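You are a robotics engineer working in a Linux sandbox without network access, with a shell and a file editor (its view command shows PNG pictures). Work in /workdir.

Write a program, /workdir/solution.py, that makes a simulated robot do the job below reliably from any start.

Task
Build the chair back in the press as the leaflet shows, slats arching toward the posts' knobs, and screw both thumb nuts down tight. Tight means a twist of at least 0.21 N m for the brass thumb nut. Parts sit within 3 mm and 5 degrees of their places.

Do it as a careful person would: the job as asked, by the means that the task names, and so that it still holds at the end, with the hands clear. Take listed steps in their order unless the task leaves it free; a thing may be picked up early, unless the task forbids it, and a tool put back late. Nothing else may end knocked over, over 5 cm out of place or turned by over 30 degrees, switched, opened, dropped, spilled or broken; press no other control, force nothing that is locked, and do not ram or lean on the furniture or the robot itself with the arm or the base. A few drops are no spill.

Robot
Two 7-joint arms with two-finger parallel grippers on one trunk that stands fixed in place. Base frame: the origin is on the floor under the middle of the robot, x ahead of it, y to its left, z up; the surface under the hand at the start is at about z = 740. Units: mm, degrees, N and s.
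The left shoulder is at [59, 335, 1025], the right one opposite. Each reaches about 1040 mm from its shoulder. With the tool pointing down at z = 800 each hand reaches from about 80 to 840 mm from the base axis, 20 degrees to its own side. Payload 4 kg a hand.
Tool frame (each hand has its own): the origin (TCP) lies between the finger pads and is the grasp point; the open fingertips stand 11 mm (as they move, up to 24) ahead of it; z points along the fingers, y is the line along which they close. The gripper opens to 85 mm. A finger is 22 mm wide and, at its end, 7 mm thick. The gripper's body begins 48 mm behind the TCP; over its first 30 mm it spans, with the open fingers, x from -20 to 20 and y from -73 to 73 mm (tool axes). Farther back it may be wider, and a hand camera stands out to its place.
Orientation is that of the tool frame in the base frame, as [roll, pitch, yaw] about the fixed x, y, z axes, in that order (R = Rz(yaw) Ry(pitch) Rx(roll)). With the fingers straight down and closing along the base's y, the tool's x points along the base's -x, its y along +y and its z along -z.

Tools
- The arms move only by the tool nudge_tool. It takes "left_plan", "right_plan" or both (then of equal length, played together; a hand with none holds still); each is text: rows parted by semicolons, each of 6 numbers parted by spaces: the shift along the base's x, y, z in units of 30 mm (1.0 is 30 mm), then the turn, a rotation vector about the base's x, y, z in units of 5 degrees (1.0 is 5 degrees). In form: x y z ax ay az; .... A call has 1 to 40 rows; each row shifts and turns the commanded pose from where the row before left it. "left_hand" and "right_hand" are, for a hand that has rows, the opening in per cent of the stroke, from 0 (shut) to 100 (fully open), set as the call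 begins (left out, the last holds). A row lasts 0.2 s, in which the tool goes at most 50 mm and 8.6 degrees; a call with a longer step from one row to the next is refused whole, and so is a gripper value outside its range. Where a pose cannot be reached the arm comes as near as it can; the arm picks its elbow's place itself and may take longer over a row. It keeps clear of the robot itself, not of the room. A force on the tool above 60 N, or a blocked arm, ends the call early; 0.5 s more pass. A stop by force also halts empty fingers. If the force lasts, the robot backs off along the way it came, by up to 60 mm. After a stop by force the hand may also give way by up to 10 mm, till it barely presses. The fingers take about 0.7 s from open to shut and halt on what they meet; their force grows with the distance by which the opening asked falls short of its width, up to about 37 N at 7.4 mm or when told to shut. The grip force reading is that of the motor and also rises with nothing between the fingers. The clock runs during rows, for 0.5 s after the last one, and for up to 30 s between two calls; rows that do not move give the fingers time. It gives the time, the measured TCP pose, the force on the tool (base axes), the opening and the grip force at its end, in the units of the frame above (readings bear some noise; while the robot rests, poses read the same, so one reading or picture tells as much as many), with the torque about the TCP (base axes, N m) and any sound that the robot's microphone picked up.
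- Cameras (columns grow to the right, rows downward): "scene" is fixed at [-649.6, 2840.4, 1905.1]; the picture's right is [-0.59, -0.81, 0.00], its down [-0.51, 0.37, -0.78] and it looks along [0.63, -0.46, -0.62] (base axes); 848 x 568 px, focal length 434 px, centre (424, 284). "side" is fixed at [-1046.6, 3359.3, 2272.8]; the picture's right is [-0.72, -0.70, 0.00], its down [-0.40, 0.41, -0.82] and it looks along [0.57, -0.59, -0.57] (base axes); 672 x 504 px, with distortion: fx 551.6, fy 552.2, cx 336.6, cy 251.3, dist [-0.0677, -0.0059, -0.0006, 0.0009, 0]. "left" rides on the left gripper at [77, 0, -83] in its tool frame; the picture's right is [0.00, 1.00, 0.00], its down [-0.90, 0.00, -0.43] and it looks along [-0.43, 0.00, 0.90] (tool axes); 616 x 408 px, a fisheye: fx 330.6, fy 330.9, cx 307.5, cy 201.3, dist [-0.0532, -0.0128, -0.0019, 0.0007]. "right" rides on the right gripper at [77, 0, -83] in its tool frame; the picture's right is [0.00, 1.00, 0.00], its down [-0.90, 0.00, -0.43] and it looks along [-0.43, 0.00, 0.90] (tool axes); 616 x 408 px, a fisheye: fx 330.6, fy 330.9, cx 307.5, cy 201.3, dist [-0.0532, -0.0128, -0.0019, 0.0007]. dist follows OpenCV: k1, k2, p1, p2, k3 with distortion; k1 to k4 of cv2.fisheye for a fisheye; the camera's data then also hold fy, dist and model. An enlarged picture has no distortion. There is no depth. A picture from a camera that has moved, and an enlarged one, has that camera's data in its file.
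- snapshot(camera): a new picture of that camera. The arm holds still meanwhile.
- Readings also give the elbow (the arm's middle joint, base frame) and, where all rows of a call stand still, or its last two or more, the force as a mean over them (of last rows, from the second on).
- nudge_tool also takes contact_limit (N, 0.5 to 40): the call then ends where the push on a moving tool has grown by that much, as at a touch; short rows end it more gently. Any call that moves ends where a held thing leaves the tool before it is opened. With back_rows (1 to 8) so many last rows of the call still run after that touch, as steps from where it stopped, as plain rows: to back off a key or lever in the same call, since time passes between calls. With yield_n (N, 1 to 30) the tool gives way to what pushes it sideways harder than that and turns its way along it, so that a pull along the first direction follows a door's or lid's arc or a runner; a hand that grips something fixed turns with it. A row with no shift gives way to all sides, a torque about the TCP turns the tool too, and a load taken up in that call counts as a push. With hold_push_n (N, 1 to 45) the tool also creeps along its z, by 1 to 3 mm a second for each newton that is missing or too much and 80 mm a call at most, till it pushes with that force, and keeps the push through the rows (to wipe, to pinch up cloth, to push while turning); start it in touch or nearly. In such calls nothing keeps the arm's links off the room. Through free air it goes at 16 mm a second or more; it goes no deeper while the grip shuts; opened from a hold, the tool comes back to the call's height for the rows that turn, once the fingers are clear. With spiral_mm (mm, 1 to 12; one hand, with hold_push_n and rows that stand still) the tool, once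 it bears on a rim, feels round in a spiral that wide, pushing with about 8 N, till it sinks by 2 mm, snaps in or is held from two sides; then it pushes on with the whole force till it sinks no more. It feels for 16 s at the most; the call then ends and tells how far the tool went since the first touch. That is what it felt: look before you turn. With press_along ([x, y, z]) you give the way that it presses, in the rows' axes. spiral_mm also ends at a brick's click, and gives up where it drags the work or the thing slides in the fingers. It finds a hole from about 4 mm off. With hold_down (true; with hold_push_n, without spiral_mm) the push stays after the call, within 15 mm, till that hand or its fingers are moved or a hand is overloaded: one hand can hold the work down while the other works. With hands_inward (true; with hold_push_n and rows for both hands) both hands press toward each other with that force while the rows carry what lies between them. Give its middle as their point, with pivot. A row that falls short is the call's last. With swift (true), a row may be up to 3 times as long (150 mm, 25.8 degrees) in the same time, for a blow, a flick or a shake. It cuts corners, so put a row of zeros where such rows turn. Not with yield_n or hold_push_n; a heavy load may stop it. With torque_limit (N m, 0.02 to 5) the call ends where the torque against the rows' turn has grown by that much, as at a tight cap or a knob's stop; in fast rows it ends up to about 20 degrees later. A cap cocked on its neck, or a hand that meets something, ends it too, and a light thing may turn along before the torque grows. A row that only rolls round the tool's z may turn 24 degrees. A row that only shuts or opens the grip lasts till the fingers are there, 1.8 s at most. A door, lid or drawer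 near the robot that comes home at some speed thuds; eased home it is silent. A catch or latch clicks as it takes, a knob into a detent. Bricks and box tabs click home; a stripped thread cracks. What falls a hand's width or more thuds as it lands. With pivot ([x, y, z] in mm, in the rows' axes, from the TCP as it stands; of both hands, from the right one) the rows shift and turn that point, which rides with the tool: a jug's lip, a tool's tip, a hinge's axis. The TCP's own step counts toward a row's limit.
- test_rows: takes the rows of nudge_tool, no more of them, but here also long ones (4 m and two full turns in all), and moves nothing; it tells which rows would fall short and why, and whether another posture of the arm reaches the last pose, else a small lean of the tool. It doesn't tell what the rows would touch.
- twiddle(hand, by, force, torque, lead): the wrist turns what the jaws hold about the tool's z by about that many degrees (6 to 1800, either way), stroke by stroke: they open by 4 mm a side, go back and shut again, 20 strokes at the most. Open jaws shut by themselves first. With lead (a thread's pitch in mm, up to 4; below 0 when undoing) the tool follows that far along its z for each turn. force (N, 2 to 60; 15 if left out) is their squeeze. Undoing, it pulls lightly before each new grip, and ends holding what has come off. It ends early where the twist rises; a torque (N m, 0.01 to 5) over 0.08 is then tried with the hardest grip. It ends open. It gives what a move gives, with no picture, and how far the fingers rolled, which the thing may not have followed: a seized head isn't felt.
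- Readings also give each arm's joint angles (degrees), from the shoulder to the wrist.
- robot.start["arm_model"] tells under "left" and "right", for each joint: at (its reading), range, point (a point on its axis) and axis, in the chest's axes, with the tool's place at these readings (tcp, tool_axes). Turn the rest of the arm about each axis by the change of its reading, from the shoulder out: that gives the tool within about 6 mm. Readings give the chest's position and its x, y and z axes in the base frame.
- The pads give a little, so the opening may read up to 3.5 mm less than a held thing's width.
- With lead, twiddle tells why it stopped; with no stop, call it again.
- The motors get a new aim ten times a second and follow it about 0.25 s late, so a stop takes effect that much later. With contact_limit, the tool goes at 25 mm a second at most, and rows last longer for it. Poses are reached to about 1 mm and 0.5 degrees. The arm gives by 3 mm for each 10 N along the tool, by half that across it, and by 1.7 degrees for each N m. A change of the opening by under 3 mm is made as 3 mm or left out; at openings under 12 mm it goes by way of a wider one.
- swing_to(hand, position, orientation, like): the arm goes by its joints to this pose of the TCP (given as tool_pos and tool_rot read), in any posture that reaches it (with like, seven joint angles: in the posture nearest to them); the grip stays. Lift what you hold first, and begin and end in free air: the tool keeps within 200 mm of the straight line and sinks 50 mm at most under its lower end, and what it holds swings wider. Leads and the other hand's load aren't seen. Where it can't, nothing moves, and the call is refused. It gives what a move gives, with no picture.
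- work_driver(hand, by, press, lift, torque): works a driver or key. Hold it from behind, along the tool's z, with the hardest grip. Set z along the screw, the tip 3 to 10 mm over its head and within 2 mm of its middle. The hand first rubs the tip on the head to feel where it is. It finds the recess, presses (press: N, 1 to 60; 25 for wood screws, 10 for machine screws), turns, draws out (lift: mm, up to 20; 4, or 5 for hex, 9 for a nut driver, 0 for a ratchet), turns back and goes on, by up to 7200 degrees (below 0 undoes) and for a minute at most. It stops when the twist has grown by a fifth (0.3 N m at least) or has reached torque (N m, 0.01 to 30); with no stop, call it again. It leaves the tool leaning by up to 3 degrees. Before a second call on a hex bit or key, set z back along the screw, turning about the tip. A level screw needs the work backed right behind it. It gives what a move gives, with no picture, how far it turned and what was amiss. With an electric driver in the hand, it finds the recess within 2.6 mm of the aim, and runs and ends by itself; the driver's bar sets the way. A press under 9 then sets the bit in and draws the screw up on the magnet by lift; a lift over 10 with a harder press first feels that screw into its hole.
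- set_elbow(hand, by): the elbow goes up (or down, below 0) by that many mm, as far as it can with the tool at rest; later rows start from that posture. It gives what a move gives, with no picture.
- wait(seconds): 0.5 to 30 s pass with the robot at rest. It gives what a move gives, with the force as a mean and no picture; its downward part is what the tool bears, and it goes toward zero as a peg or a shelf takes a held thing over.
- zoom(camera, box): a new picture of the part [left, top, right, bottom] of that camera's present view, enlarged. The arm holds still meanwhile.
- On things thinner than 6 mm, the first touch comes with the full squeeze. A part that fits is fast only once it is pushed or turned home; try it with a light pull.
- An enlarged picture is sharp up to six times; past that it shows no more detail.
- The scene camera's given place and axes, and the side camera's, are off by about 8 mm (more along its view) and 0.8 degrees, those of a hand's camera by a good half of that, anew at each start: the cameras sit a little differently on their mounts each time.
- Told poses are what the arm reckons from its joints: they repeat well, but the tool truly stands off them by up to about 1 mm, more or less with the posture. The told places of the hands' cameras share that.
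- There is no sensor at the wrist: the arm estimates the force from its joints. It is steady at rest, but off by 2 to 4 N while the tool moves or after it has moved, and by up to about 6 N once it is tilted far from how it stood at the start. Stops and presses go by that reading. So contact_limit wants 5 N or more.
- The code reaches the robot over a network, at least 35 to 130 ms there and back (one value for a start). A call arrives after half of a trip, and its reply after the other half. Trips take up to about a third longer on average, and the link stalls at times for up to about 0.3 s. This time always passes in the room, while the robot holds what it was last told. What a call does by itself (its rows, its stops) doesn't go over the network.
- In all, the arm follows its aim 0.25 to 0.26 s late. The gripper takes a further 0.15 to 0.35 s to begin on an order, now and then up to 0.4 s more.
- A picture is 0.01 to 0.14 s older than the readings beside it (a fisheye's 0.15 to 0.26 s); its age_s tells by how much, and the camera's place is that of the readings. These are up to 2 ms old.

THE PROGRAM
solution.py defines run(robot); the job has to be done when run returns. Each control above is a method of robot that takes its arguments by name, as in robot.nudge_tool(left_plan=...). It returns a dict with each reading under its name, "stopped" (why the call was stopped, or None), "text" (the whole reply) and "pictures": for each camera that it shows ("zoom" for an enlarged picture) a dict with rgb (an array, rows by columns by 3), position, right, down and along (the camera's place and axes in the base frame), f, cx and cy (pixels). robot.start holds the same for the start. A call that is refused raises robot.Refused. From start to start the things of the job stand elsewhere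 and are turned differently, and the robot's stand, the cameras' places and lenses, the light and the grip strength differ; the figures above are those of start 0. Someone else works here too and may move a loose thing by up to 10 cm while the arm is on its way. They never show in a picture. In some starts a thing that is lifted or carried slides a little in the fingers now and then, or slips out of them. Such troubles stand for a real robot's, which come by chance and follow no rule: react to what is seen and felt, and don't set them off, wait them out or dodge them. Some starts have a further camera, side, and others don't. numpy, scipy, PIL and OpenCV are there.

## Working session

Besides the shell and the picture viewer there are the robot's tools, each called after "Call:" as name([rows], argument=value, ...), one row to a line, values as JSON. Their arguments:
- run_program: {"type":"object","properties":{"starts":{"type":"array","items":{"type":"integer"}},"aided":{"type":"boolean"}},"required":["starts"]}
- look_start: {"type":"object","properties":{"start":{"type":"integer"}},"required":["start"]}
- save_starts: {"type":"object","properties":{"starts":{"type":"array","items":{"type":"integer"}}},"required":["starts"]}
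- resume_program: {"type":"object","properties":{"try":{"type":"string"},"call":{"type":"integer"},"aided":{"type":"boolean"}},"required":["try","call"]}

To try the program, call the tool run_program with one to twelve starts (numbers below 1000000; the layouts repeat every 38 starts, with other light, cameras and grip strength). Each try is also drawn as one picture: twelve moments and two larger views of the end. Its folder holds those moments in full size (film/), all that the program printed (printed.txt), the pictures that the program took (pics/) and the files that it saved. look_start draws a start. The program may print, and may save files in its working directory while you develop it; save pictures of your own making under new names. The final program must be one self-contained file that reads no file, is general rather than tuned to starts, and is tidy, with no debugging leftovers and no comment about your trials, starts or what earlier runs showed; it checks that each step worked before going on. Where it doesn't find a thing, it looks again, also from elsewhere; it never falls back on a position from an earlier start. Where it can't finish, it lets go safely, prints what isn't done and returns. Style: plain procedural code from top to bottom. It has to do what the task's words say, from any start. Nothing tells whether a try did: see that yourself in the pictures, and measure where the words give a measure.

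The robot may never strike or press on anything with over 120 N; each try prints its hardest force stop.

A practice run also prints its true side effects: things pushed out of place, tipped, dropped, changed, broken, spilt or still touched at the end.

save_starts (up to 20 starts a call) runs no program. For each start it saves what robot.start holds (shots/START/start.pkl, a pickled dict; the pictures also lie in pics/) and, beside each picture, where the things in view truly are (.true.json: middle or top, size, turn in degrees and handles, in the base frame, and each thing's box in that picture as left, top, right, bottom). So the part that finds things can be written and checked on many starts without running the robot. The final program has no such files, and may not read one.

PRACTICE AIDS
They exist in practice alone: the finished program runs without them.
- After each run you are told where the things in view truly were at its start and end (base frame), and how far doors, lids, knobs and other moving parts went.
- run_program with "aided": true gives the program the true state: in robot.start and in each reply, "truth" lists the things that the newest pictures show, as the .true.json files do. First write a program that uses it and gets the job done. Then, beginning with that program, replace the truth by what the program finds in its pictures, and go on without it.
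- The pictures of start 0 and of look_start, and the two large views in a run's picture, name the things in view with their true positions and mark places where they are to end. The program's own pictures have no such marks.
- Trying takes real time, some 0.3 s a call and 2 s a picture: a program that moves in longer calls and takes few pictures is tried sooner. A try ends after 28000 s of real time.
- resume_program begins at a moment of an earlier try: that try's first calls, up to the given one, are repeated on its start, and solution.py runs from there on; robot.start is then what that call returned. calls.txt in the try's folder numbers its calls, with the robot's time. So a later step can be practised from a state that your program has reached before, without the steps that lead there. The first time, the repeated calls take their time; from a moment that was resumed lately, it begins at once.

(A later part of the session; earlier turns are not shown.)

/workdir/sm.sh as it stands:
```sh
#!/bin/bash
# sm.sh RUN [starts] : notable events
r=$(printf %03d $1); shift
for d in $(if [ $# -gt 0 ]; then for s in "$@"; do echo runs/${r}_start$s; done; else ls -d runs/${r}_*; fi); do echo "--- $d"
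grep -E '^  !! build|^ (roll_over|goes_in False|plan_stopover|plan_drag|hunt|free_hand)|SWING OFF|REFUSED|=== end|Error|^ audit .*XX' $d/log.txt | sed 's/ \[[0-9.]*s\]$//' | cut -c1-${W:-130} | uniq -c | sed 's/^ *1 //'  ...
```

```bash
cd /workdir && cat src/g_plan.py src/h_survey.py
```

```text
# ---------------------------------------------------------------- choosing a grasp

THINGS = {}      # name -> pose of each thing whose place is known; a name begins with the thing's kind
MISSED = {}      # name -> the tool poses in which the fingers failed to get hold of a part
BACK_OFF, LIFT = 70.0, 50.0
Reach = namedtuple("Reach", "cost pose width track")


def kind_of(name):
    return name.split()[0]


def part_of(name):
    return PARTS[kind_of(name)]


def span_of(name):
    """How far a part reaches from its middle."""
    return np.linalg.norm(part_of(name)["points"], axis=1).max()


def stances_of(name):
    """For each outline that a part may show, the ways in which it then lies."""
    return {key: LYING.get(key, []) + ways for key, ways in UPSET.items() if kind_of(key) == kind_of(name)}


def ways_of(name):
    return [way for ways in stances_of(name).values() for way in ways]


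def alike_nearest(name, place, pose):
    """Of the poses in which a part fills a place alike, the one that is turned most like the given pose."""
    return min(place @ part_of(name)["alike"], key=lambda each: size(gap(each, pose)[3:]))


def things_but(*names):
    return [(part_of(name), pose) for name, pose in THINGS.items() if name not in names]


def solid_blocks(*names):
    """The blocks that cover all known things but the named ones."""
    return [(place @ pose, half) for thing, place in things_but(*names) for pose, half in thing["blocks"]]


def blocks_but(*names):
    """What the arms must keep clear of: the room round the press, and all known things but the named ones."""
    press = THINGS["press"]
    fixed = [block(-345, 600, -600, 1500, -120, 1.2), block(-1500, 1500, -700, -486, -700, 1500),
             block(115, 330, 395, 900, 0, 290), block(330, 500, -700, 1500, 0, 1500),
             block(-330, 330, 545, 1300, 0, 330)]
    if "rack" not in THINGS:
        fixed += [block(-400, 200, -500, 600, 0, 160), block(90, 330, -420, 120, 0, 290)]
    return [(press @ pose, half) for pose, half in fixed] + [block(-260, -110, -90, 90, 0, 2200)] + solid_blocks(*names)


def bounds_for(name):
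    """What a part on the table must keep clear of: the things round it and the table's front edge."""
    edge, half = block(-900, -365, -900, 900, 0, 900)
    return blocks_but(name)[1:] + [(THINGS["press"] @ edge, half)]


def hand_room(poses, width, blocks):
    balls = hand_balls(width)
    return room_for(carried(poses, balls), balls[:, 3], blocks)


def pick_path(pose, lift=LIFT):
    return [pose @ shift(z=-BACK_OFF), pose, shift(z=lift) @ pose]


def place_path(pose, drop):
    return [shift(z=drop) @ pose, pose, pose @ shift(z=-BACK_OFF)]


def rough_costs(hand, name, poses, height, width, blocks, part_pose):
    """For tool poses at a part, a quick cost (infinite where the hand won't fit) and the opening to come with."""
    cost, wide = np.full(len(poses), np.inf), np.zeros(len(poses))
    reach = np.array([stretch(hand, p) for p in (poses, shift(z=height) @ poses, poses @ shift(z=-BACK_OFF))])
    index = np.flatnonzero((reach.min(axis=0) > 262) & (reach.max(axis=0) < 729) & (poses[:, 2, 2] < -0.2))
    for some in (blocks[:1], blocks):
        if len(index):
            index = index[hand_room(poses[index], width, some) > 0]
    own = [(part_pose @ pose, half) for pose, half in part_of(name)["blocks"]]
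    for extra in (6, 10, 16):
        if not len(index):
            break
        ways = [poses[index] @ shift(z=-back) for back in (0, 12, 25, 45)]
        spare = np.min([hand_room(way, width + extra, blocks[1:]) for way in ways], axis=0)
        fits = (spare > 0) & (hand_room(ways[0], width + extra, blocks[:1]) > 0)
        fits &= hand_room(ways[0], width + extra, own) > -1
        index, tight = index[fits], (16 - extra) / 5 + 0.6 * np.maximum(0, 4 - spare[fits])
        wide[index[tight < cost[index]]], cost[index] = width + extra, np.minimum(cost[index], tight)
    for pose in MISSED.get(name, ()):
        cost += 4 * (np.linalg.norm((poses - pose) * (30, 30, 30, 1), axis=(1, 2)) < 16)
    across = np.maximum(0, poses[:, 1, 3] * -SIDE[hand] - 60) / 200
    awkward = np.maximum(0, reach.max(axis=0) - 660) / 25 + np.maximum(0, 340 - reach.min(axis=0)) / 40
    return cost + across + awkward, wide


def facing(hand, poses):
    """A small cost for tool poses whose camera is not on the side away from the shoulder."""
    away = unit((poses[:, :3, 3] - shoulder_of(hand)) * (1, 1, 0))
    return 0.5 * (1 - (unit(poses[:, :3, 0] * (1, 1, 0)) * away).sum(axis=1))


def reachable(hand, poses, costs, widths, path, height, blocks):
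    """Those of the likeliest tool poses at a part that the arm can come to and leave again."""
    order = [k for k in np.argsort(costs + facing(hand, poses))[:5] if np.isfinite(costs[k])]
    tried = [(k, *best_track(hand, path(poses[k], height), widths[k], blocks)) for k in order]
    return [Reach(costs[k] + cost, poses[k], widths[k], track) for k, cost, track in tried if track is not None]


def choose_grasp(name, start, goal, drop, grasps):
    """The best of the grasps for taking a part from a pose and lowering it by `drop` to its goal, or None."""
    alike, blocks, options = part_of(name)["alike"], blocks_but(name), []
    for hand, (grasp, width, cost) in itertools.product(HANDS, grasps):
        picks, places = start @ alike @ grasp, goal @ alike @ grasp
        if max(picks[:, 2, 2].min(), places[:, 2, 2].min()) < -0.2:
            pick_cost, pick_wide = rough_costs(hand, name, picks, LIFT, width, blocks, start)
            if np.isfinite(pick_cost.min()):
                place_cost, place_wide = rough_costs(hand, name, places, drop, width, blocks, goal)
                options.append((cost + pick_cost.min() + place_cost.min(), cost, hand, grasp, width,
                                (picks, pick_cost, pick_wide, pick_path, LIFT),
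                                (places, place_cost, place_wide, place_path, drop)))
    best = {"cost": np.inf}
    for count, (rough, cost, hand, grasp, width, *ends) in enumerate(sorted(options, key=lambda option: option[0])):
        if rough + 1.0 >= best["cost"] or (count > 12 and "hand" in best):
            break
        for pick, place in itertools.product(*(reachable(hand, *end, blocks) for end in ends)):
            total = cost + pick.cost + place.cost + effort(pick.track[-1], place.track[0]) * span_of(name) / 30000
            if total < best["cost"]:
                best = {"cost": total, "name": name, "hand": hand, "width": width, "held": inv(grasp),
                        "pick": pick.pose, "pick width": pick.width,
                        "goal": place.pose @ inv(grasp), "place width": place.width}
    return best if "hand" in best else None


def plan_move(name, start, goal, drop):
    return (choose_grasp(name, start, goal, drop, part_of(name)["grasps"])
            or choose_grasp(name, start, goal, drop, part_of(name)["odd"]))


def upset(name, pose, goal):
    """By how many degrees a part must be tipped to lie as it does at its goal."""
    return np.degrees(np.arccos(np.clip(((pose @ part_of(name)["alike"])[:, 2, :3] @ goal[2, :3]).max(), -1, 1)))


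def plan_roll(name, pose, goal, drop):
    """The hand, the tool's path and the pose after, for tipping a long part on the table toward its goal; or None."""
    roll, blocks, options = ROLLS.get(kind_of(name)), blocks_but(name), []
    if not roll or pose[2, 3] > TABLE + 18 or abs(pose[2, 0]) > 0.02:
        return None
    level = shift(*apply(pose, (roll.along, 0, 0))) @ turn(z=yaw_of(pose))
    _, across, height = apply(inv(level) @ pose, part_of(name)["solids"][0]).T
    for way in (1, -1):
        edge = level @ shift(0, -way * np.abs(across[height < height.min() + 2]).max(), height.min())
        *stroke, whole = (edge @ turn(x=way * x) @ inv(edge) for x in [*np.linspace(0, roll.sweep, 7), roll.angle])
        after = whole @ pose
        if upset(name, after, goal) > upset(name, pose, goal) - 20 and not plan_move(name, after, goal, drop):
            continue
        grasps = holds((0, 0, 0), (0, 180), roll.width, (-15, 0, 15, 30), roll.depths, liked=0)
        for hand, (grasp, _, cost) in itertools.product(HANDS, rolled(grasps, [way * roll.first])):
            path = [tipped @ level @ grasp for tipped in stroke]
            path = [path[0] @ shift(z=-BACK_OFF), *path, path[-1] @ shift(z=-BACK_OFF)]
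            cost += best_track(hand, path, roll.width + 7, blocks)[0] + max(0, -SIDE[hand] * level[1, 3]) / 100
            options += [(cost, hand, path, after)] * bool(np.isfinite(cost))
    return min(options, key=lambda option: option[0])[1:] if options else None


def stopovers(name, way):
    """Poses in which a part could lie in this way on the table, those with most room round them first."""
    press, balls = THINGS["press"], part_of(name)["balls"]
    poses = np.array([press @ shift(x, y) @ turn(z=yaw) @ way for x in range(-300, -99, 25)
                      for y in range(-330, 331, 30) for yaw in CHANCE.uniform(0, 360, 4)])
    spare = room_for(carried(poses, balls), balls[:, 3], bounds_for(name))
    order = np.argsort(np.abs(poses[:, 1, 3]) / 10 - spare + CHANCE.normal(0, 4, len(poses)))
    return poses[order[spare[order] > 15][:12]]


def plan_stopover(name, goal, drop):
    """A plan for laying a part down so that it can then be taken to its goal.

    Failing that, it is laid in the open, as near to its right way up as it can be brought."""
    start, nearest = THINGS[name], None
    for way in sorted(ways_of(name), key=lambda way: upset(name, way, goal)):
        for pose in stopovers(name, way) if upset(name, way, goal) < upset(name, start, goal) + 30 else ():
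            plan = plan_move(name, start, pose, LIFT)
            if plan and (plan_move(name, pose, goal, drop) or plan_roll(name, pose, goal, drop)):
                return plan
            nearest = nearest or plan
    return nearest


# ---------------------------------------------------------------- bringing the hands into place


def look_at(hand, points, toward, distance, others=()):
    """Bring a free hand's camera to bear on the points, out of the other arm's way; tells whether it got there."""
    blocks = blocks_but()
    goal = viewpoint(hand, points, np.array(toward, float), distance, blocks, [joints(OTHER[hand]), *others])
    if goal is None or not travel(hand, goal, blocks):
        return False
    if opening(hand) < 80:
        grip(hand, 85)
    return True


def far_end(name, pose, hand):
    """The end of a long part that this hand's camera should watch: the lower one, or that on its side."""
    points = apply(pose, part_of(name)["points"])
    return points[np.argmax(0.2 * SIDE[hand] * points[:, 1] - points[:, 2])]


def watch(hand, point, toward, others=()):
    return look_at(hand, point + box(-40, 40, -60, 60, -30, 50), np.multiply(toward, (1, SIDE[hand], 1)), 330, others)


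def park(hand):
    return travel(hand, PARKED[hand], blocks_but())


def go(hand, path, width, name):
    """Bring a hand to where a path begins, in a posture from which it can follow it; the other arm makes way."""
    track, other = best_track(hand, path, width, blocks_but(name))[1], OTHER[hand]
    if track is None:
        raise Trouble(f"cannot reach there for the {kind_of(name)}")
    passed = np.vstack([np.linspace(joints(hand), track[0], 8)[1:], track])
    for attempt in range(3):
        if attempt or apart(hand, passed, width, LOAD[hand], [joints(other)]).min() < 25:
            if not park(other) and park(hand):
                park(other)
        if apart(hand, track, width, LOAD[hand], [joints(other)]).min() > 0 and travel(hand, track[0], blocks_but()):
            return track
    raise Trouble(f"found no free way for the {kind_of(name)}")
# ---------------------------------------------------------------- the survey

WAYS = np.eye(6)
BENCH = (280, -600), (950, 560)
VIEWS = [("left", (-280, 40, 200, 480), (-0.35, -0.1, 1)), ("right", (-300, -40, -260, 260), (-0.1, -0.1, 1)),
         ("right", (-330, 110, -470, -170), (-0.25, 0.25, 1)), ("right", (-40, 150, -450, 0), (-0.2, 0, 1)),
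         ("left", (-330, -40, -150, 400), (0, 0.3, 1)), ("left", (-100, 150, 0, 500), (-0.3, 0, 1))]
SEATS = {      # name -> the thing that a part stands on at first, and its pose on that
    **{f"rung {k}": ("rack", shift(-32.8, 55 * (k - 1), 78)) for k in range(3)},
    **{f"slat {k}": ("rack", shift(32.8, 55 * (k - 1), 78)) for k in range(3)},
    **{f"washer {k}": ("rest", shift(70 * k - 35, 0, 16.5)) for k in range(2)}}
RIDERS = dict(SEATS)      # the same for the parts that stand there now
NAMES = ["rack", "bar", "post 0", "post 1", "rest", "saddle 0", "saddle 1", "nut 0", "nut 1", *RIDERS]
LAST_SEEN = {}      # name -> the last pose of a thing that went astray
FALLEN = set()      # the kinds of parts that may lie upset, or on other things


def hand_for(y):
    return "left" if y > 0 else "right"


def close_up(hand, name, pose):
    return enlarge(hand, in_sight(hand, part_of(name), pose, things_but(name)))


def on_table(spread, angle):
    """The ways in which a thing that stands on something level may be off."""
    return WAYS[[0, 1, 5]] * np.array([[spread], [spread], [angle]])


def across_view(shot, point, spread):
    """The two shifts that a picture shows well."""
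    ray = unit(point - camera_of(shot)[:3, 3])
    aside = unit(np.cross(ray, camera_of(shot)[:3, 1]))
    return np.c_[[aside, np.cross(ray, aside)], np.zeros((2, 3))] * spread


def centre_camera(hand, shots, spread):
    """Find where a camera sits on its mount from pictures of its own open fingers."""
    axes = (shots[0]["tool"] @ LENS[hand]["mount"])[:3, :3].T
    bare = [dict(shot, arms=shot["arms"][:0]) for shot in shots]
    pose = fit(PARTS["fingers"], shots[0]["tool"], bare, np.c_[axes, np.zeros((3, 3))] * np.array(spread)[:, None])[0]
    MOUNT_ERROR[hand][:3] += axes @ (shots[0]["tool"] - pose)[:3, 3]


def calibrate(finger_shots, press_shots):
    """Fit the press's place and both cameras' mounts together; each picture may be off a little by itself."""
    press = THINGS["press"]
    slips = [fit(PARTS["press"], press, [shot], across_view(shot, press[:3, 3], 9), scanned=2)[0] - press
             for shot in press_shots]
    state = np.r_[MOUNT_ERROR["right"], MOUNT_ERROR["left"], np.zeros(3), np.array(slips)[:, :3, 3].ravel()]
    spread = np.r_[np.tile([6, 6, 6, 0.5, 0.5, 0.5], 2), 30, 30, 5, np.full(3 * len(slips), 0.4)]
    for width in (1.5, 1.0, 0.7, 0.5, 0.4, 0.3):
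        normal, pull = np.diag(1 / spread ** 2), -state / spread ** 2
        for k, shot in enumerate(press_shots + finger_shots):
            mount = 6 * HANDS.index(shot["hand"])
            if k < len(slips):
                thing = PARTS["press"]
                pose = nudged(press, state[12:15] @ on_table(1, 1) + state[15 + 3 * k:][:3] @ WAYS[:3])
                ways = zip([12, 13, 14, *range(15 + 3 * k, 18 + 3 * k)], WAYS[[0, 1, 5, 0, 1, 2]])
            else:
< truncated lines 296-336 >
...return
        wide = wide[-4:]
    raise Trouble("did not find the press")


def loaded(name):
    """A thing's shape together with the parts that still ride on it."""
    riders = [(part_of(rider), pose) for rider, (carrier, pose) in RIDERS.items() if carrier == name]
    return joined([(part_of(name), np.eye(4))] + riders)


def riders_of(name):
    return [rider for rider, (carrier, _) in RIDERS.items() if carrier == name]


def note(name, pose):
    THINGS[name] = pose
    THINGS.update({rider: pose @ RIDERS[rider][1] for rider in riders_of(name)})


def forget(name):
    for each in [name] + riders_of(name):
        LAST_SEEN[each] = THINGS.pop(each)


def forget_round(pose, radius):
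    """Forget the places of the loose things near a pose."""
    for name in set(NAMES) & set(THINGS) - set(BUILT) - set(RIDERS):
        if size(gap(THINGS[name], pose)[:3]) < radius:
            forget(name)


def missing():
    return [name for name in NAMES if name not in THINGS and name not in RIDERS]


def vacant(place):
    """Whether a place lies on the bench and is not taken by anything known."""
    x, y, _ = apply(inv(THINGS["press"]), place[:3, 3])
    spare = room_for(place[None, None, :3, 3], np.zeros(1), solid_blocks())[0]
    return -345 < x < 260 and -490 < y < 580 and spare > 8


def fits_at(hand, name, stance, place, ways, others):
    """Closer pictures of a place where an outline was spotted, and fits of a thing that lies there in each of the ways.

    The best fit comes first. A long outline may be well off along its length."""
    thing, slide = loaded(name), 36 if span_of(name) > 150 else 6
    shots = enlarge(hand, np.vstack([apply(place @ way, thing["points"][::7]) for way in ways]), slide / 2 + 6)
    free = on_table(6, min(15, 2 * OUTLINES[stance].step))
    free[:2, :3] = slide * place[:3, 0], 6 * place[:3, 1]
    return shots, sorted((fit(thing, place @ way, shots, free, others) for way in ways), key=lambda result: -result[2])


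def fit_shaken(pose, shots, free, others):
    """Fit the bare rack, and note how each part leans in its hole: a knock may have set them aslant."""
    def riding(rack, *left_out):
        return [(part_of(name), rack @ RIDERS[name][1]) for name in riders_of("rack") if name not in left_out]

    pose, sure, evidence = fit(PARTS["rack"], pose, shots, free, others + riding(pose))
    tips = np.array([np.r_[np.cross(np.radians(spin), 65 * UP), spin] for spin in 3.5 * np.eye(3)[:2]])
    for name in riders_of("rack") if sure > SURE else ():
        starts = [nudged(pose @ SEATS[name][1], lean[:2] @ tips) for lean in [0 * UP, *ring(1.7, 0, sides=7)]]
        fits = [fit(part_of(name), start, shots, [*tips, *on_table(1, 1)], others + riding(pose, name), scanned=2)
                for start in starts]
        RIDERS[name] = "rack", inv(pose) @ max(fits, key=lambda result: result[2])[0]
    return pose, sure, evidence


def recognise(hand, name, place):
    """The pose of a thing whose outline seems to lie at a place, if a closer look bears that out."""
    thing, whole, ways = loaded(name), planned_shot(hand), LYING[kind_of(name)]
    points = np.vstack([apply(place @ way, thing["points"][::7]) for way in ways])
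    eye = camera_of(whole)[:3, 3]
    if (in_picture(whole, points) & ~behind(points, eye, whole["arms"])).mean() < 0.9:
        return None
    if hidden(points, eye, things_but()).mean() > 0.35:
        return None
    shots, ((pose, sure, evidence), *_) = fits_at(hand, name, kind_of(name), place, ways, things_but())
    if name == "rack" and name in LAST_SEEN and sure < SURE:
        pose = min(place @ np.array(ways), key=lambda each: size(gap(each, LAST_SEEN[name])[3:]))
        pose, sure, evidence = fit_shaken(pose, shots, on_table(6, 8), things_but())
    return pose if sure > SURE and evidence > (40 if span_of(name) > 150 else 12) else None


def survey():
    """Find the things that are laid out as usual, from one viewpoint after another, first round where they were."""
    views = [(hand, apply(THINGS["press"], box(*area, 0, 0)), toward, 480) for hand, area, toward in VIEWS] * 3
    for x, y in [LAST_SEEN[name][:2, 3] for name in missing() if name in LAST_SEEN][:1]:
        views.insert(0, (hand_for(y), box(-110, 110, -110, 110, 0, 0) + (x, y, TABLE), (-0.2, 0, 1), 400))
    shots = []
    for count, (hand, points, toward, distance) in enumerate(views):
        names = [name for name in missing() if kind_of(name) in set(LYING) - FALLEN]
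        if not names:
            return
        if count > len(VIEWS):
            toward = toward + CHANCE.normal(0, 0.35, 3) * (1, 1, 0)
            park(OTHER[hand])
        if not look_at(hand, points, toward, distance):
            continue
        shots = shots[-2:] + [snapshot(hand)]
        low, high = points.min(axis=0)[:2] - 200, points.max(axis=0)[:2] + 200
        for kind in dict.fromkeys(kind_of(name) for name in names):
            wanted = [name for name in names if kind_of(name) == kind]
            long_ones_missing = {"bar", "post 0", "post 1"} & set(missing())
            if kind in ("rest", "saddle", "nut") and long_ones_missing and count < len(VIEWS):
                break
            places = filter(vacant, spot(kind, shots, low, high, things_but(), 0.45 if count < len(VIEWS) else 0.3))
            for place in itertools.islice(places, len(wanted) + 1 + count // len(VIEWS)):
                pose = recognise(hand, wanted[0], place) if wanted else None
                if pose is not None:
                    note(wanted.pop(0), pose)


def look_for(name, pose, shots):
    """A part's pose in the pictures, if it is seen at about the given one; else None."""
    def ways(spread):
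        return WAYS * np.array([[4], [4], [spread]] + [[min(8, 200 / span_of(name))]] * 3)

    pose, sure, evidence = fit_near_or_far(part_of(name), pose, shots, ways, things_but(name))
    return pose if sure > (0.15 if evidence > 50 else SURE) else None


def known_at(name, pose):
    """Whether another part of the same kind is known to be at about this pose."""
    return any(kind_of(other) == kind_of(name) and size(gap(pose, THINGS[other])[:3]) < 5 for other in THINGS)


def ways_in_view(shot, place):
    """The way from a place to a camera; and shifts and turns along the place's length, across it and along that way."""
    ray = unit(camera_of(shot)[:3, 3] - place[:3, 3])
    along = unit(place[:3, 0] - (place[:3, 0] @ ray) * ray)
    axes = np.array([along, np.cross(ray, along), ray])
    return ray, np.c_[axes, np.zeros((3, 3))], np.c_[np.zeros((3, 3)), axes]


def lies_flat(name, pose):
    """Whether a pose is one of those in which a part rests on the bare table."""
    return any(size(pose[2] - way[2] - (0, 0, 0, TABLE)) < 1e-3 for way in ways_of(name))


def glimpse(hand, name, stance, place):
    """The evidence for a fallen part at a place in closer pictures, its likeliest poses there, and those pictures.

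    Where a small part doesn't seem to lie flat, it is also tried as leaning on something."""
    thing, ways = part_of(name), stances_of(name)[stance]
    shots, fits = fits_at(hand, name, stance, place, ways, ())
    if shots and stance == kind_of(name) and span_of(name) < 150 and fits[0][1] < SURE + 0.15:
        ray, shifts, turns = ways_in_view(shots[0], place)
        free = [7 * shifts[0], 9 * shifts[1], 5 * turns[2], 12 * shifts[2], 12 * turns[0], 8 * turns[1]]
        for way, (roll, pitch) in itertools.product(ways, LEANS):
            pose = place @ shift(z=way[2, 3]) @ turn(x=roll, y=pitch) @ shift(z=-way[2, 3]) @ way
            rise = place[2, 3] + (3 if roll or pitch else 20) - apply(pose, thing["points"])[:, 2].min()
            fits.append(fit(thing, shift(*rise * ray / ray[2]) @ pose, shots, free))
    fits.sort(key=lambda result: -result[2] - 10 * lies_flat(name, result[0]))
    return fits[0][2], [pose for pose, _, _ in fits[:4]], shots


def examine(hand, name, place, poses, shots):
    """Look at a glimpsed part from another side, which tells how high and how tilted it lies; its pose, or None."""
    thing, (ray, shifts, turns) = part_of(name), ways_in_view(shots[0], place)
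    points = np.vstack([apply(shift(*rise * ray) @ pose, thing["points"][::15]) for pose in poses for rise in (0, 30)])
    sides = place[:3, :3] @ ring(1, 1, sides=8).T
    for side in sorted(sides.T, key=lambda side: unit(side) @ ray + abs(side @ place[:3, 0]) / 4 + side[0] / 5):
        if look_at(hand, points, side, 280) and unit(camera_of(planned_shot(hand))[:3, 3] - place[:3, 3]) @ ray < 0.87:
            break
    shots, results, tilt = shots + enlarge(hand, points), [], min(25, 1500 / span_of(name))
    for first in poses:
        rise = 15 * lies_flat(name, first)
        pose = fit(thing, shift(*rise * ray) @ first, shots, [20 * shifts[2], tilt * turns[1], 25 * turns[0]])[0]
        fine = np.vstack([4 * shifts[:2], tilt / 4 * turns[1:], 2 * shifts[2], 6 * turns[0]])
        pose, sure, evidence = fit(thing, pose, shots, fine, things_but())
        points = apply(pose, thing["points"])
        possible = (points[:, 2].min() > TABLE - 7 and not known_at(name, pose)
                    and room_for(points[None], np.zeros(len(points)), solid_blocks()) > -5)
        flat = rise and pose[2, 3] < first[2, 3] + 4
        plain = sure > SURE and evidence > (60 if span_of(name) > 60 else 33)
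        results.append((evidence * (1.15 if flat else 1), plain and possible, first if flat else pose))
    _, good, pose = max(results, key=lambda result: result[0])
    return pose if good else None


def look_round(name, pose):
    """Look with both hands for a part that may sit askew at about a pose; gives its pose, or None."""
    thing, shots = part_of(name), []
    for hand in sorted(HANDS, key=lambda hand: -SIDE[hand] * pose[1, 3]):
        if watch(hand, far_end(name, pose, hand), (-0.8, 0.7, 1)):
            shots += enlarge(hand, in_sight(hand, thing, pose, things_but(name)), 20)
    seated = look_for(name, pose, shots)
    if seated is not None and sits(name, seated, pose, 4):
        return seated
    spokes = thing["points"] @ pose[:3, :3].T
    steps = np.array([260 / np.linalg.norm(np.cross(spokes, axis), axis=1).max() for axis in np.eye(3)])
    tilts = np.array(sorted(itertools.product(range(-6, 7), range(-6, 7), [0]), key=size)) * steps
    ways = WAYS * np.r_[9, 9, 14, steps / 2][:, None]
    fits = [fit(thing, nudged(pose, np.r_[0, 0, 0, tilt]), shots, ways, things_but(name))
            for tilt in tilts[np.linalg.norm(tilts, axis=1) < 26][:35]]
    pose, sure, _ = max(fits, key=lambda result: result[2])
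    return pose if sure > SURE else None


def look_about(hand, name, middle):
    """Look for a fallen part round a point, on the table or at that point's height; gives its pose, or None."""
    shots, corners, glimpses = [snapshot(hand)], (middle[:2] - (200, 280), middle[:2] + (200, 280)), []
    for stance in stances_of(name):
        places = list(itertools.islice(spot(stance, shots, *corners, things_but(), 0.4, True, middle[2]), 30))
        count = 1 if stance != kind_of(name) else 3
        places = places[:count] + list(filter(vacant, places[count:]))[:count]
        glimpses += [(place, *glimpse(hand, name, stance, place)) for place in places]
    glimpses = [each for each in glimpses if each[1] > 10 and not known_at(name, each[2][0])]
    for place, _, poses, shots in sorted(glimpses, key=lambda each: -each[1])[:4]:
        pose = examine(hand, name, place, poses, shots)
        if pose is not None:
            return pose
    return None


def hunt(name):
    """Find a part that may have fallen: in a place that it was near, then farther and farther round that."""
    press, last = THINGS["press"], LAST_SEEN.get(name, THINGS["press"])
    places = [press @ step.place for step in STEPS if step.kind == kind_of(name) and not part_at(step)]
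    places = [place for place in places if size(gap(place, last)[:2]) < 45] + [last] * (name in LAST_SEEN)
    pose = look_round(name, places[0]) if places else None
    below = np.r_[last[:2, 3], TABLE]
    middles = [(x, y, 0) for x in (-260, -100, 60) for y in range(-380, 521, 225)]
    top = max((apply(THINGS[each], part_of(each)["points"])[:, 2].max() for each in BUILT), default=TABLE)
    middles += [(0, y, top - TABLE - 12) for y in (-130, 130) if top > TABLE]
    middles = sorted(apply(press, middles), key=lambda middle: size((middle - below)[:2]))
    for count, middle in enumerate([below] * 2 + middles * 2):
        hand = hand_for(middle[1] + CHANCE.normal(0, 100))
        toward = (-0.2, 0, 1) + CHANCE.normal(0, 0.3 * (count > 0), 3) * (1, 1, 0)
        if pose is None and park(OTHER[hand]) and look_at(hand, middle + box(-90, 90, -130, 130, 0, 0), toward, 400):
            pose = look_about(hand, name, middle)
    if pose is None:
        forget_round(press, np.inf)      # it may have been taken for something else
        raise Trouble(f"did not find a {kind_of(name)}")
    note(name, pose)


def dark_holes(pose, shots):
    """How many of a post's six holes show darker than the wood on either side of them; too few count as none."""
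    points = apply(pose, [[(x + step, 0, 13.5) for step in (0, -22, 22)] for x in RUNG_HOLES + SLAT_SLOTS])
    dark = np.zeros(len(points), bool)
    for shot in shots:
        view = unit(camera_of(shot)[:3, 3] - points[:, 0])
        seen = in_picture(shot, points).all(axis=1) & (view @ pose[:3, 2] > 0.3)
        columns, rows = project(shot, points[seen]).round().astype(int).transpose(2, 0, 1)
        tone = shot["tone"][rows, columns].mean(axis=2)
        dark[seen] |= tone[:, 0] < tone[:, 1:].min(axis=1) - 0.3
    return dark.sum() * (dark.sum() > 3)


def look_over(name):
    """Look at a post from both sides, to make sure which face has the holes and which end the knob.

    Where no holes are seen, they face down."""
    pose, hand = THINGS[name], hand_for(THINGS[name][1, 3])
    poses = [pose @ shift(-17) @ turn(z=z) @ turn(x=x) @ shift(17) for z in (0, 180) for x in range(0, 360, 90)]
    points, worth = apply(pose, box(-241, 207, -14, 14, -14, 14)), np.zeros(len(poses))
    for side in (1, -1):
        if look_at(hand, points, UP + 0.7 * side * np.cross(UP, pose[:3, 0]), 380):
            shots = enlarge(hand, np.vstack([apply(each, PARTS["post"]["points"][::7]) for each in poses[::4]]))
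            fits = [fit(PARTS["post"], each, shots, on_table(5, 1), things_but(name)) for each in poses]
            worth += [evidence + 40 * dark_holes(each, shots) - 30 * each[2, 2] for each, _, evidence in fits]
    THINGS[name] = poses[np.argmax(worth)]


def search():
    """Find all things whose places are not known."""
    posts = [name for name in missing() if kind_of(name) == "post"]
    survey()
    for name in missing():
        if kind_of(name) not in UPSET:
            raise Trouble(f"did not find the {kind_of(name)} that holds small parts")
        hunt(name)
    for name in posts:
        look_over(name)
```

```bash
cd /workdir && N=40 ./sm.sh 56 149 152 156; cat xd.py; cat x1.py | tail -20; cat src/z_log.py
```

```text
--- runs/056_start149
  !! build DROP rung 2 (643.3 234.7 1016.8 y-41.7 t1.3)
  !! build raised Trouble('dropped')
 free_hand 
 hunt (601.1 185.6 767.9 y62.8 t90.7)
  !! build DROP rung 2 (682.1 176.7 1031.9 y13.4 t1.7)
  !! build raised Trouble('dropped')
 free_hand 
 hunt (593.5 151.1 769.3 y-95.7 t95.8)
  !! build DROP slat 0 (671.7 -15.1 895.8 y-90.3 t0.1)
  !! build raised Trouble('dropped')
 free_hand 
 hunt (646.2 -76.5 743.0 y177.9 t90.0)
 plan_stopover none
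 plan_drag right (634.1 -76.5 777.2 y0.0 t130.0) [ 0.55 14.99  0.  ]
 hunt (647.2 -66.8 743.4 y178.0 t90.0)
 plan_stopover none
 plan_drag right (647.2 -66.8 779.1 y120.0 t180.0) [ 0.52 14.99  0.  ]
 hunt (648.4 -56.4 743.5 y178.5 t90.1)
 plan_stopover none
 plan_drag right (648.4 -57.5 781.1 y-90.0 t160.0) [ 0. 15.  0.]
 hunt (649.1 -45.9 743.6 y179.4 t90.1)
 plan_stopover none
 plan_drag right (649.1 -45.9 779.3 y105.0 t180.0) [ 0. 15.  0.]
 hunt (649.9 -39.6 743.6 y179.8 t90.1)
 plan_stopover none
 plan_drag right (649.9 -39.6 779.1 y105.0 t180.0) [ 0. 15.  0.]
 hunt (649.1 -33.4 744.0 y179.7 t90.1)
 plan_stopover none
 plan_drag left (647.7 -38.8 781.1 y-105.0 t170.0) [ 0.07 15.    0.  ]
 hunt (649.7 -22.7 743.7 y180.0 t90.0)
 plan_stopover none
 plan_drag left (637.5 -22.7 778.7 y0.0 t130.0) [  -0. -200.    0.]
      2    REFUSED swing_to it found no way there; nothing moved {'position': [486.0, -79.0, 940.0], 'like': [102.0, 47.0, 72.0, 111.0, -6
      2   SWING OFF left [102.  47.  72. 111. -67.  20. -78.] [ 96.  68.  82.  89. -66.  33. -56.]
   REFUSED swing_to it found no way there; nothing moved {'position': [486.0, -79.0, 940.0], 'like': [102.0, 47.0, 72.0, 111.0, -6
  SWING OFF left [102.  47.  72. 111. -67.  20. -78.] [ 96.  68.  82.  89. -66.  33. -56.]
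   REFUSED swing_to it found no way there; nothing moved {'position': [486.0, -79.0, 940.0], 'like': [102.0, 47.0, 72.0, 111.0, -6
  SWING OFF left [102.  47.  72. 111. -67.  20. -78.] [ 96.  68.  82.  89. -66.  33. -56.]
   REFUSED swing_to it found no way there; nothing moved {'position': [486.0, -79.0, 940.0], 'like': [102.0, 47.0, 72.0, 111.0, -6
  SWING OFF left [102.  47.  72. 111. -67.  20. -78.] [ 96.  68.  82.  89. -66.  33. -56.]
--- runs/056_start152
 goes_in False
  !! build DROP rung 1 (536.2 149.7 1115.9 y-55.9 t0.8)
  !! build raised Trouble('dropped')
 free_hand 
 hunt (541.1 72.7 746.9 y3.9 t90.7)
 plan_stopover none
 plan_drag left (537.7 72.7 787.4 y0.0 t150.0) [ -8.9 199.8  -0. ]
 hunt (547.3 91.9 746.5 y82.8 t90.0)
 plan_stopover none
 plan_drag left (539.4 91.9 786.0 y0.0 t140.0) [  3.88 -14.49   0.  ]
 hunt (548.1 78.9 749.6 y149.8 t89.9)
 plan_stopover none
 plan_drag left (544.6 78.9 790.1 y0.0 t150.0) [  0. 200.   0.]
 hunt (552.2 89.4 746.5 y85.1 t90.0)
 plan_stopover none
 plan_drag left (544.3 89.4 786.0 y0.0 t140.0) [ -3.88 -14.49   0.  ]
 hunt (547.8 77.5 745.1 y89.8 t88.5)
 plan_stopover none
 plan_drag left (539.9 77.5 784.8 y0.0 t140.0) [  3.88 -14.49   0.  ]
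 hunt (542.8 81.2 753.2 y-95.3 t95.1)
 plan_stopover none
 plan_drag left (539.8 82.9 795.4 y-30.0 t150.0) [  0. 200.   0.]
 hunt (553.3 124.5 746.5 y88.0 t90.0)
 plan_stopover none
 plan_drag left (545.4 124.5 786.0 y0.0 t140.0) [ -3.88 -14.49   0.  ]
 hunt (551.8 110.9 751.0 y114.5 t89.8)
 plan_stopover none
 plan_drag left (543.9 110.9 790.5 y0.0 t140.0) [  0. 140.   0.]
      2    REFUSED swing_to it found no way there; nothing moved {'position': [100.0, 277.0, 830.0], 'like': [21.0, 53.0, -8.0, 127.0, -2.
   REFUSED swing_to it found no way there; nothing moved {'position': [124.0, 265.0, 831.0], 'like': [3.0, 53.0, -30.0, 126.0, 10.
  SWING OFF left [  3.  53. -30. 126.  10.  64. -92.] [ -14.   52.  -53.  124.   22.   64. -110.]
      2   SWING OFF left [ 21.  53.  -8. 127.  -2.  64. -75.] [ -14.   52.  -53.  124.   22.   64. -110.]
  SWING OFF left [ 97.  51.  91. 132. -54.  60.   4.] [ -14.   52.  -53.  124.   22.   64. -110.]
 hunt (555.9 119.9 746.5 y-90.5 t90.0)
 plan_stopover none
 plan_drag left (548.0 119.9 786.0 y0.0 t140.0) [ -7.5  -12.99   0.  ]
  !! build raised Trouble('the rung did not stay in its place')
 hunt (555.9 118.4 746.5 y-89.9 t90.0)
 plan_stopover none
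 plan_drag left (548.0 118.4 786.0 y0.0 t140.0) [ -7.5  -12.99   0.  ]
--- runs/056_start156
  !! build DROP rung 2 (691.4 157.2 982.6 y-50.7 t3.2)
  !! build raised Trouble('dropped')
 free_hand 
 hunt (698.0 99.1 746.5 y84.0 t90.0)
 plan_stopover (477.8 -40.3 746.5 y98.1 t90.0)
  !! build raised Trouble('could not get hold of the rung')
 hunt (698.1 97.8 747.2 y-91.5 t90.7)
  !! build raised Trouble('could not get hold of the rung')
 hunt (699.0 98.2 747.2 y-98.2 t90.4)
 plan_drag left (691.1 98.2 786.7 y0.0 t140.0) [ 0. 90.  0.]
 hunt (701.0 112.0 746.5 y85.2 t90.0)
 plan_stopover none
 plan_drag left (693.1 112.0 786.0 y0.0 t140.0) [ 0. 90.  0.]
 hunt (703.7 116.3 746.5 y87.6 t90.0)
 plan_stopover none
 plan_drag left (694.1 75.0 785.8 y0.0 t140.0) [  0. 140.   0.]
 hunt (705.1 121.8 746.5 y-90.5 t90.0)
 plan_stopover none
 plan_drag left (701.7 121.8 787.0 y0.0 t150.0) [-14.49  -3.88   0.  ]
 hunt (705.4 122.3 746.5 y-90.5 t90.0)
 plan_stopover none
 plan_drag left (701.9 122.3 787.0 y0.0 t150.0) [-14.49  -3.88   0.  ]
 hunt (705.6 122.5 746.5 y89.5 t90.0)
 plan_stopover none
 plan_drag left (702.1 122.5 787.0 y0.0 t150.0) [-14.49  -3.88   0.  ]
 hunt (702.6 118.8 751.8 y-106.5 t91.6)
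 plan_stopover none
 plan_drag left (703.7 118.8 792.7 y0.0 t160.0) [-12.99  -7.5    0.  ]
 hunt (705.5 122.3 746.5 y-90.5 t90.0)
 plan_stopover none
 plan_drag left (702.0 122.3 787.0 y0.0 t150.0) [-14.49  -3.88   0.  ]
 hunt (704.7 122.3 746.5 y-90.6 t90.0)
 plan_stopover none
 plan_drag left (700.7 115.5 786.0 y60.0 t140.0) [  0. 140.   0.]
  !! build raised Trouble('the rung did not stay in its place')
 hunt (704.6 124.8 746.5 y-91.6 t90.0)
 plan_stopover none
 plan_drag left (696.7 124.8 786.0 y0.0 t140.0) [-14.49  -3.88   0.  ]
 hunt (704.8 125.6 746.5 y-91.6 t90.0)
 plan_stopover none
# ---- dev: drop parts at random points of their carry
RNG=[None]; TODO=[]
_travel=travel
def travel(hand,goal,blocks):
    if RNG[0] is None:
        RNG[0]=np.random.default_rng(int(abs(NOW['robot'].start['left_tool_pos'][0]*100+NOW['robot'].start['right_tool_pos'][1]*10))); TODO.extend(pick_drops(RNG[0])); log('drops at',TODO)
    if HELD and HELD['hand']==hand and len(LOAD[hand]) and len(BUILT) in TODO and np.abs(goal-joints(hand)).max()>5:
        stops=route(hand,goal,blocks,True)
        if stops:
            TODO.remove(len(BUILT)); way=np.array([joints(hand)]+list(stops))
            fine=np.vstack([np.linspace(a,b,30)[1:] for a,b in zip(way,way[1:])]); P=chain(hand,fine)[2]
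            s=np.r_[0,np.cumsum(np.linalg.norm(np.diff(P[:,:3,3],axis=0),axis=1))]
            at=RNG[0].uniform(0.03,1)*s[-1]; i=int(np.searchsorted(s,max(0,at-45))); j=min(len(s)-1,int(np.searchsorted(s,at+15)))
            for k in range(i//29): swing(hand,way[k+1])
            swing(hand,fine[i]); move(hand,list(P[i+1:j+1:3]),130,width=HELD['width']+9,rest=3); grip(hand,0)
            log('  !! build DROP',HELD['name'],ps(tool(hand)@HELD['held']))
            raise Trouble('dropped')
    return _travel(hand,goal,blocks)
_call2=call
def call(c,**a):
    if NCALL[0]>=MAXCALL: save_state(); raise SystemExit
    return _call2(c,**a)
    if RNG[0] is None:
        RNG[0]=np.random.default_rng(int(abs(NOW['robot'].start['left_tool_pos'][0]*100+NOW['robot'].start['right_tool_pos'][1]*10))); TODO.extend(pick_drops(RNG[0])); log('drops at',TODO)
    if HELD and HELD['hand']==hand and len(LOAD[hand]) and len(BUILT) in TODO and np.abs(goal-joints(hand)).max()>5:
        stops=route(hand,goal,blocks,True)
        if stops:
            TODO.remove(len(BUILT)); way=np.array([joints(hand)]+list(stops))
            fine=np.vstack([np.linspace(a,b,30)[1:] for a,b in zip(way,way[1:])]); P=chain(hand,fine)[2]
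            s=np.r_[0,np.cumsum(np.linalg.norm(np.diff(P[:,:3,3],axis=0),axis=1))]
            at=RNG[0].uniform(0.03,1)*s[-1]; i=int(np.searchsorted(s,max(0,at-45))); j=min(len(s)-1,int(np.searchsorted(s,at+15)))
            for k in range(i//29): swing(hand,way[k+1])
            swing(hand,fine[i]); move(hand,list(P[i+1:j+1:3]),130,width=HELD['width']+9,rest=3); grip(hand,0)
            log('  !! build DROP',HELD['name'],ps(tool(hand)@HELD['held']))
            raise Trouble('dropped')
    return _travel(hand,goal,blocks)
_call2=call
def call(c,**a):
    if NCALL[0]>=MAXCALL: save_state(); raise SystemExit
    return _call2(c,**a)
def pick_drops(r): return sorted({int(r.integers(1,3)),int(r.integers(3,5)),int(r.integers(5,7))})
STOP_AFTER=7; MAXCALL=750
# ---- dev logging
import pickle, time, traceback
np.set_printoptions(precision=2, suppress=True, linewidth=200)
LOGF=[None]; NCALL=[0]; NFIT=[0]; TRUE={}; T0=time.time()
def log(*a):
    if LOGF[0] is None: LOGF[0]=open('log.txt','w')
    print(*a,file=LOGF[0],flush=True)
def tilt_of(pose):
    return float(np.degrees(np.arccos(np.clip(pose[2, 2], -1, 1))))
def ps(p): return '(%.1f %.1f %.1f y%.1f t%.1f)'%(*p[:3,3],yaw_of(p),tilt_of(p))
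_call = call
def call(control, **a):
    try: r = _call(control, **a)
    except NOW['robot'].Refused as e:
        log('   REFUSED',control,e,{k:np.round(v).tolist() for k,v in a.items() if k in('position','orientation','like','box')}); raise
    NCALL[0]+=1
    h = a.get('hand') or ('left' if 'left_plan' in a else 'right' if 'right_plan' in a else None)
    if h:
        opts={k:v for k,v in a.items() if k not in ('hand','left_plan','right_plan','position','orientation','like')}
        ex=[l for l in r['text'].split('\n') if l and not l.startswith(('left_','right_','clock','chest','left joints','right joints','stops so','hardest press'))]
        log('   #%d %.0fs %s %s'%(NCALL[0],r['clock'],control[:5],h[0]), r[h+'_tool_pos'], r[h+'_tool_rot'], 'F', r[h+'_force'], 'T',r[h+'_ft_torque'],'w', r[h+'_gripper_width'], 'J', [int(v) for v in r[h+'_joint angles']], {k:(round(v,2) if isinstance(v,float) else v) for k,v in opts.items()} or '', ('STOP ' if r['stopped'] else '')+' | '.join(ex)[:300])
    return r
_as_shot=as_shot
def as_shot(picture,hand):
    s=_as_shot(picture,hand); s['call']=NCALL[0]; s['truth']=NOW.get('truth'); return s
KINDS={'ash chair post':'post','short oak rung':'rung','arched cherry slat':'slat','walnut saddle block':'saddle','press bar':'bar','steel washer':'washer','brass thumb nut':'nut','parts block':'rack','washer rest':'rest'}
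def nearest_truth(pose,shots,kind=None):
    best=None
    for s in shots:
        for t in s.get('truth') or []:
            if kind and KINDS.get(t['name'])!=kind: continue
            c=pose[:3,3]+(6.3*pose[:3,0] if 'slat' in t['name'] else 0); d=c-t['centre']
            if best is None or size(d)<best[0]: best=(size(d),d,t)
    return '' if best is None or best[0]>150 else 'true %s d%s y%s t%s'%(KINDS.get(best[2]['name'],best[2]['name']),best[1].round(1),best[2]['yaw'],best[2]['tilt'])
_fit=fit
def fit(part,pose,shots,free,others=(),scanned=3):
    import sys
    t=time.time(); r=_fit(part,pose,shots,free,others,scanned); f=sys._getframe(1)
    while f.f_code.co_name.startswith('<') or f.f_code.co_name in('fit_near_or_far','fits_at'): f=f.f_back
    name=next((v for v in (f.f_locals.get('each'),f.f_locals.get('name')) if isinstance(v,str)),''); NFIT[0]+=1
    log('  fit%d %s %s %s sure %.2f ev %.0f moved %s -> %s %s [%.1fs]'%(NFIT[0],f.f_code.co_name,name,''.join(s['hand'][0] for s in shots),r[1],r[2],gap(pose,r[0]).round(1),ps(r[0]),nearest_truth(r[0],shots,kind_of(name)) if name and f.f_code.co_name!='bearings' else '',time.time()-t))
    for s in shots:
        if not s.get('saved'):
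            pickle.dump({k:v for k,v in s.items() if k!='tone'},open('shot%d%s.pkl'%(s['call'],s['hand'][0]),'wb')); s['saved']=1
    key=lambda p: next((k for k,v in PARTS.items() if v is p),None) or {k:v for k,v in p.items()}
    pickle.dump(dict(part=key(part),pose=pose,shots=[('%d%s'%(s['call'],s['hand'][0]),s['told'],s['arms']) for s in shots],free=free,others=[(key(p),q) for p,q in others],scanned=scanned,result=r,mount={k:v.copy() for k,v in MOUNT_ERROR.items()}),open('fit%d.pkl'%NFIT[0],'wb'))
    return r
def traced(name,show=lambda a,r:''):
    fn=globals()[name]
    def wrap(*a,**k):
        t=time.time()
        try: r=fn(*a,**k)
        except Trouble as e:
            log('  !! %s raised %r'%(name,e)); raise
        except Exception as e:
            if name in('build','free_hand'): log('  !! build CRASH Error',traceback.format_exc())
            raise
        log(' %s %s [%.1fs]'%(name,show(a,r),time.time()-t)); return r
    globals()[name]=wrap
traced('look_over',lambda a,r:ps(THINGS[a[0]])+' up %s %s'%(THINGS[a[0]][:3,2].round(1),nearest_truth(THINGS[a[0]],[NOW],'post'))); traced('roll_over'); traced('plan_roll',lambda a,r:'none' if r is None else r[0]+ps(r[2]))
traced('calibrate',lambda a,r:'%s %s %s'%(ps(THINGS['press']),MOUNT_ERROR['right'],MOUNT_ERROR['left']))
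traced('choose_grasp',lambda a,r:a[0]+(' none' if r is None else ' %s cost %.1f w%g/%g/%g pick %s place %s'%(r['hand'],r['cost'],r['width'],r['pick width'],r['place width'],ps(r['pick']@turn(x=180)),ps(r['goal']@inv(r['held'])@turn(x=180)))))
traced('look_at',lambda a,r:'%s %s cost %.1f'%(a[0],r,view_cost(a[0],tool(a[0])[None],a[1],np.array(a[2],float),a[3])[0]))
traced('route',lambda a,r:'%s %s'%(a[0],None if r is None else len(r)))
traced('plan_drag',lambda a,r:'%s %s %s'%(r[0],ps(r[1][1]),r[2])); traced('go',lambda a,r:a[0]); traced('search'); traced('take'); traced('put'); traced('free_hand'); traced('set_down'); traced('audit'); traced('hunt',lambda a,r:ps(THINGS[a[0]])); traced('look_round',lambda a,r:'none' if r is None else ps(r)); traced('put_back'); traced('goes_in',lambda a,r:str(r)); traced('examine',lambda a,r:'none' if r is None else ps(r)); traced('plan_stopover',lambda a,r:'none' if r is None else ps(r['goal'])); traced('build')
traced('sits',lambda a,r:'%s %s %s'%(a[0],r,gap(a[2],a[1]).round(1)))
traced('plan_strokes',lambda a,r:str(r)); traced('measure_nut',lambda a,r:'sunk %.2f'%a[1]['sunk']); traced('stroke',lambda a,r:'%s %s'%(a[2],r)); traced('screw')
def save_state():
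    state=dict(THINGS=THINGS,BUILT={n:[k for k,s in enumerate(STEPS) if s is t][0] for n,t in BUILT.items()},RIDERS=RIDERS,MOUNT_ERROR=MOUNT_ERROR,AIM=AIM,LAST_SEEN=LAST_SEEN,FALLEN=FALLEN,TURNING=TURNING,LENS={h:{k:v for k,v in l.items() if k not in('rgb','tone','truth')} for h,l in LENS.items()},NOW={k:v for k,v in NOW.items() if k not in('robot','pictures','truth')})
    pickle.dump(state,open('state%d.pkl'%NCALL[0],'wb'))
_search=search
def search():
    save_state()
    log('=== %d built, at call %d clock %.0f real %.0f missing %s'%(len(BUILT),NCALL[0],NOW['clock'],time.time()-T0,missing()))
    if len(BUILT)>=STOP_AFTER: raise SystemExit
    return _search()
_swing=swing
def swing(hand,goal):
    r=_swing(hand,goal)
    if not r: log('  SWING OFF',hand,goal.round(),joints(hand).round())
    return r
STOP_AFTER=99
_run=run
def run(robot):
    try: _run(robot)
    except SystemExit: pass
    except Exception: log(traceback.format_exc()); print(traceback.format_exc()[-600:])
    log('=== end clock %.0f real %.0f'%(NOW['clock'],time.time()-T0))
```

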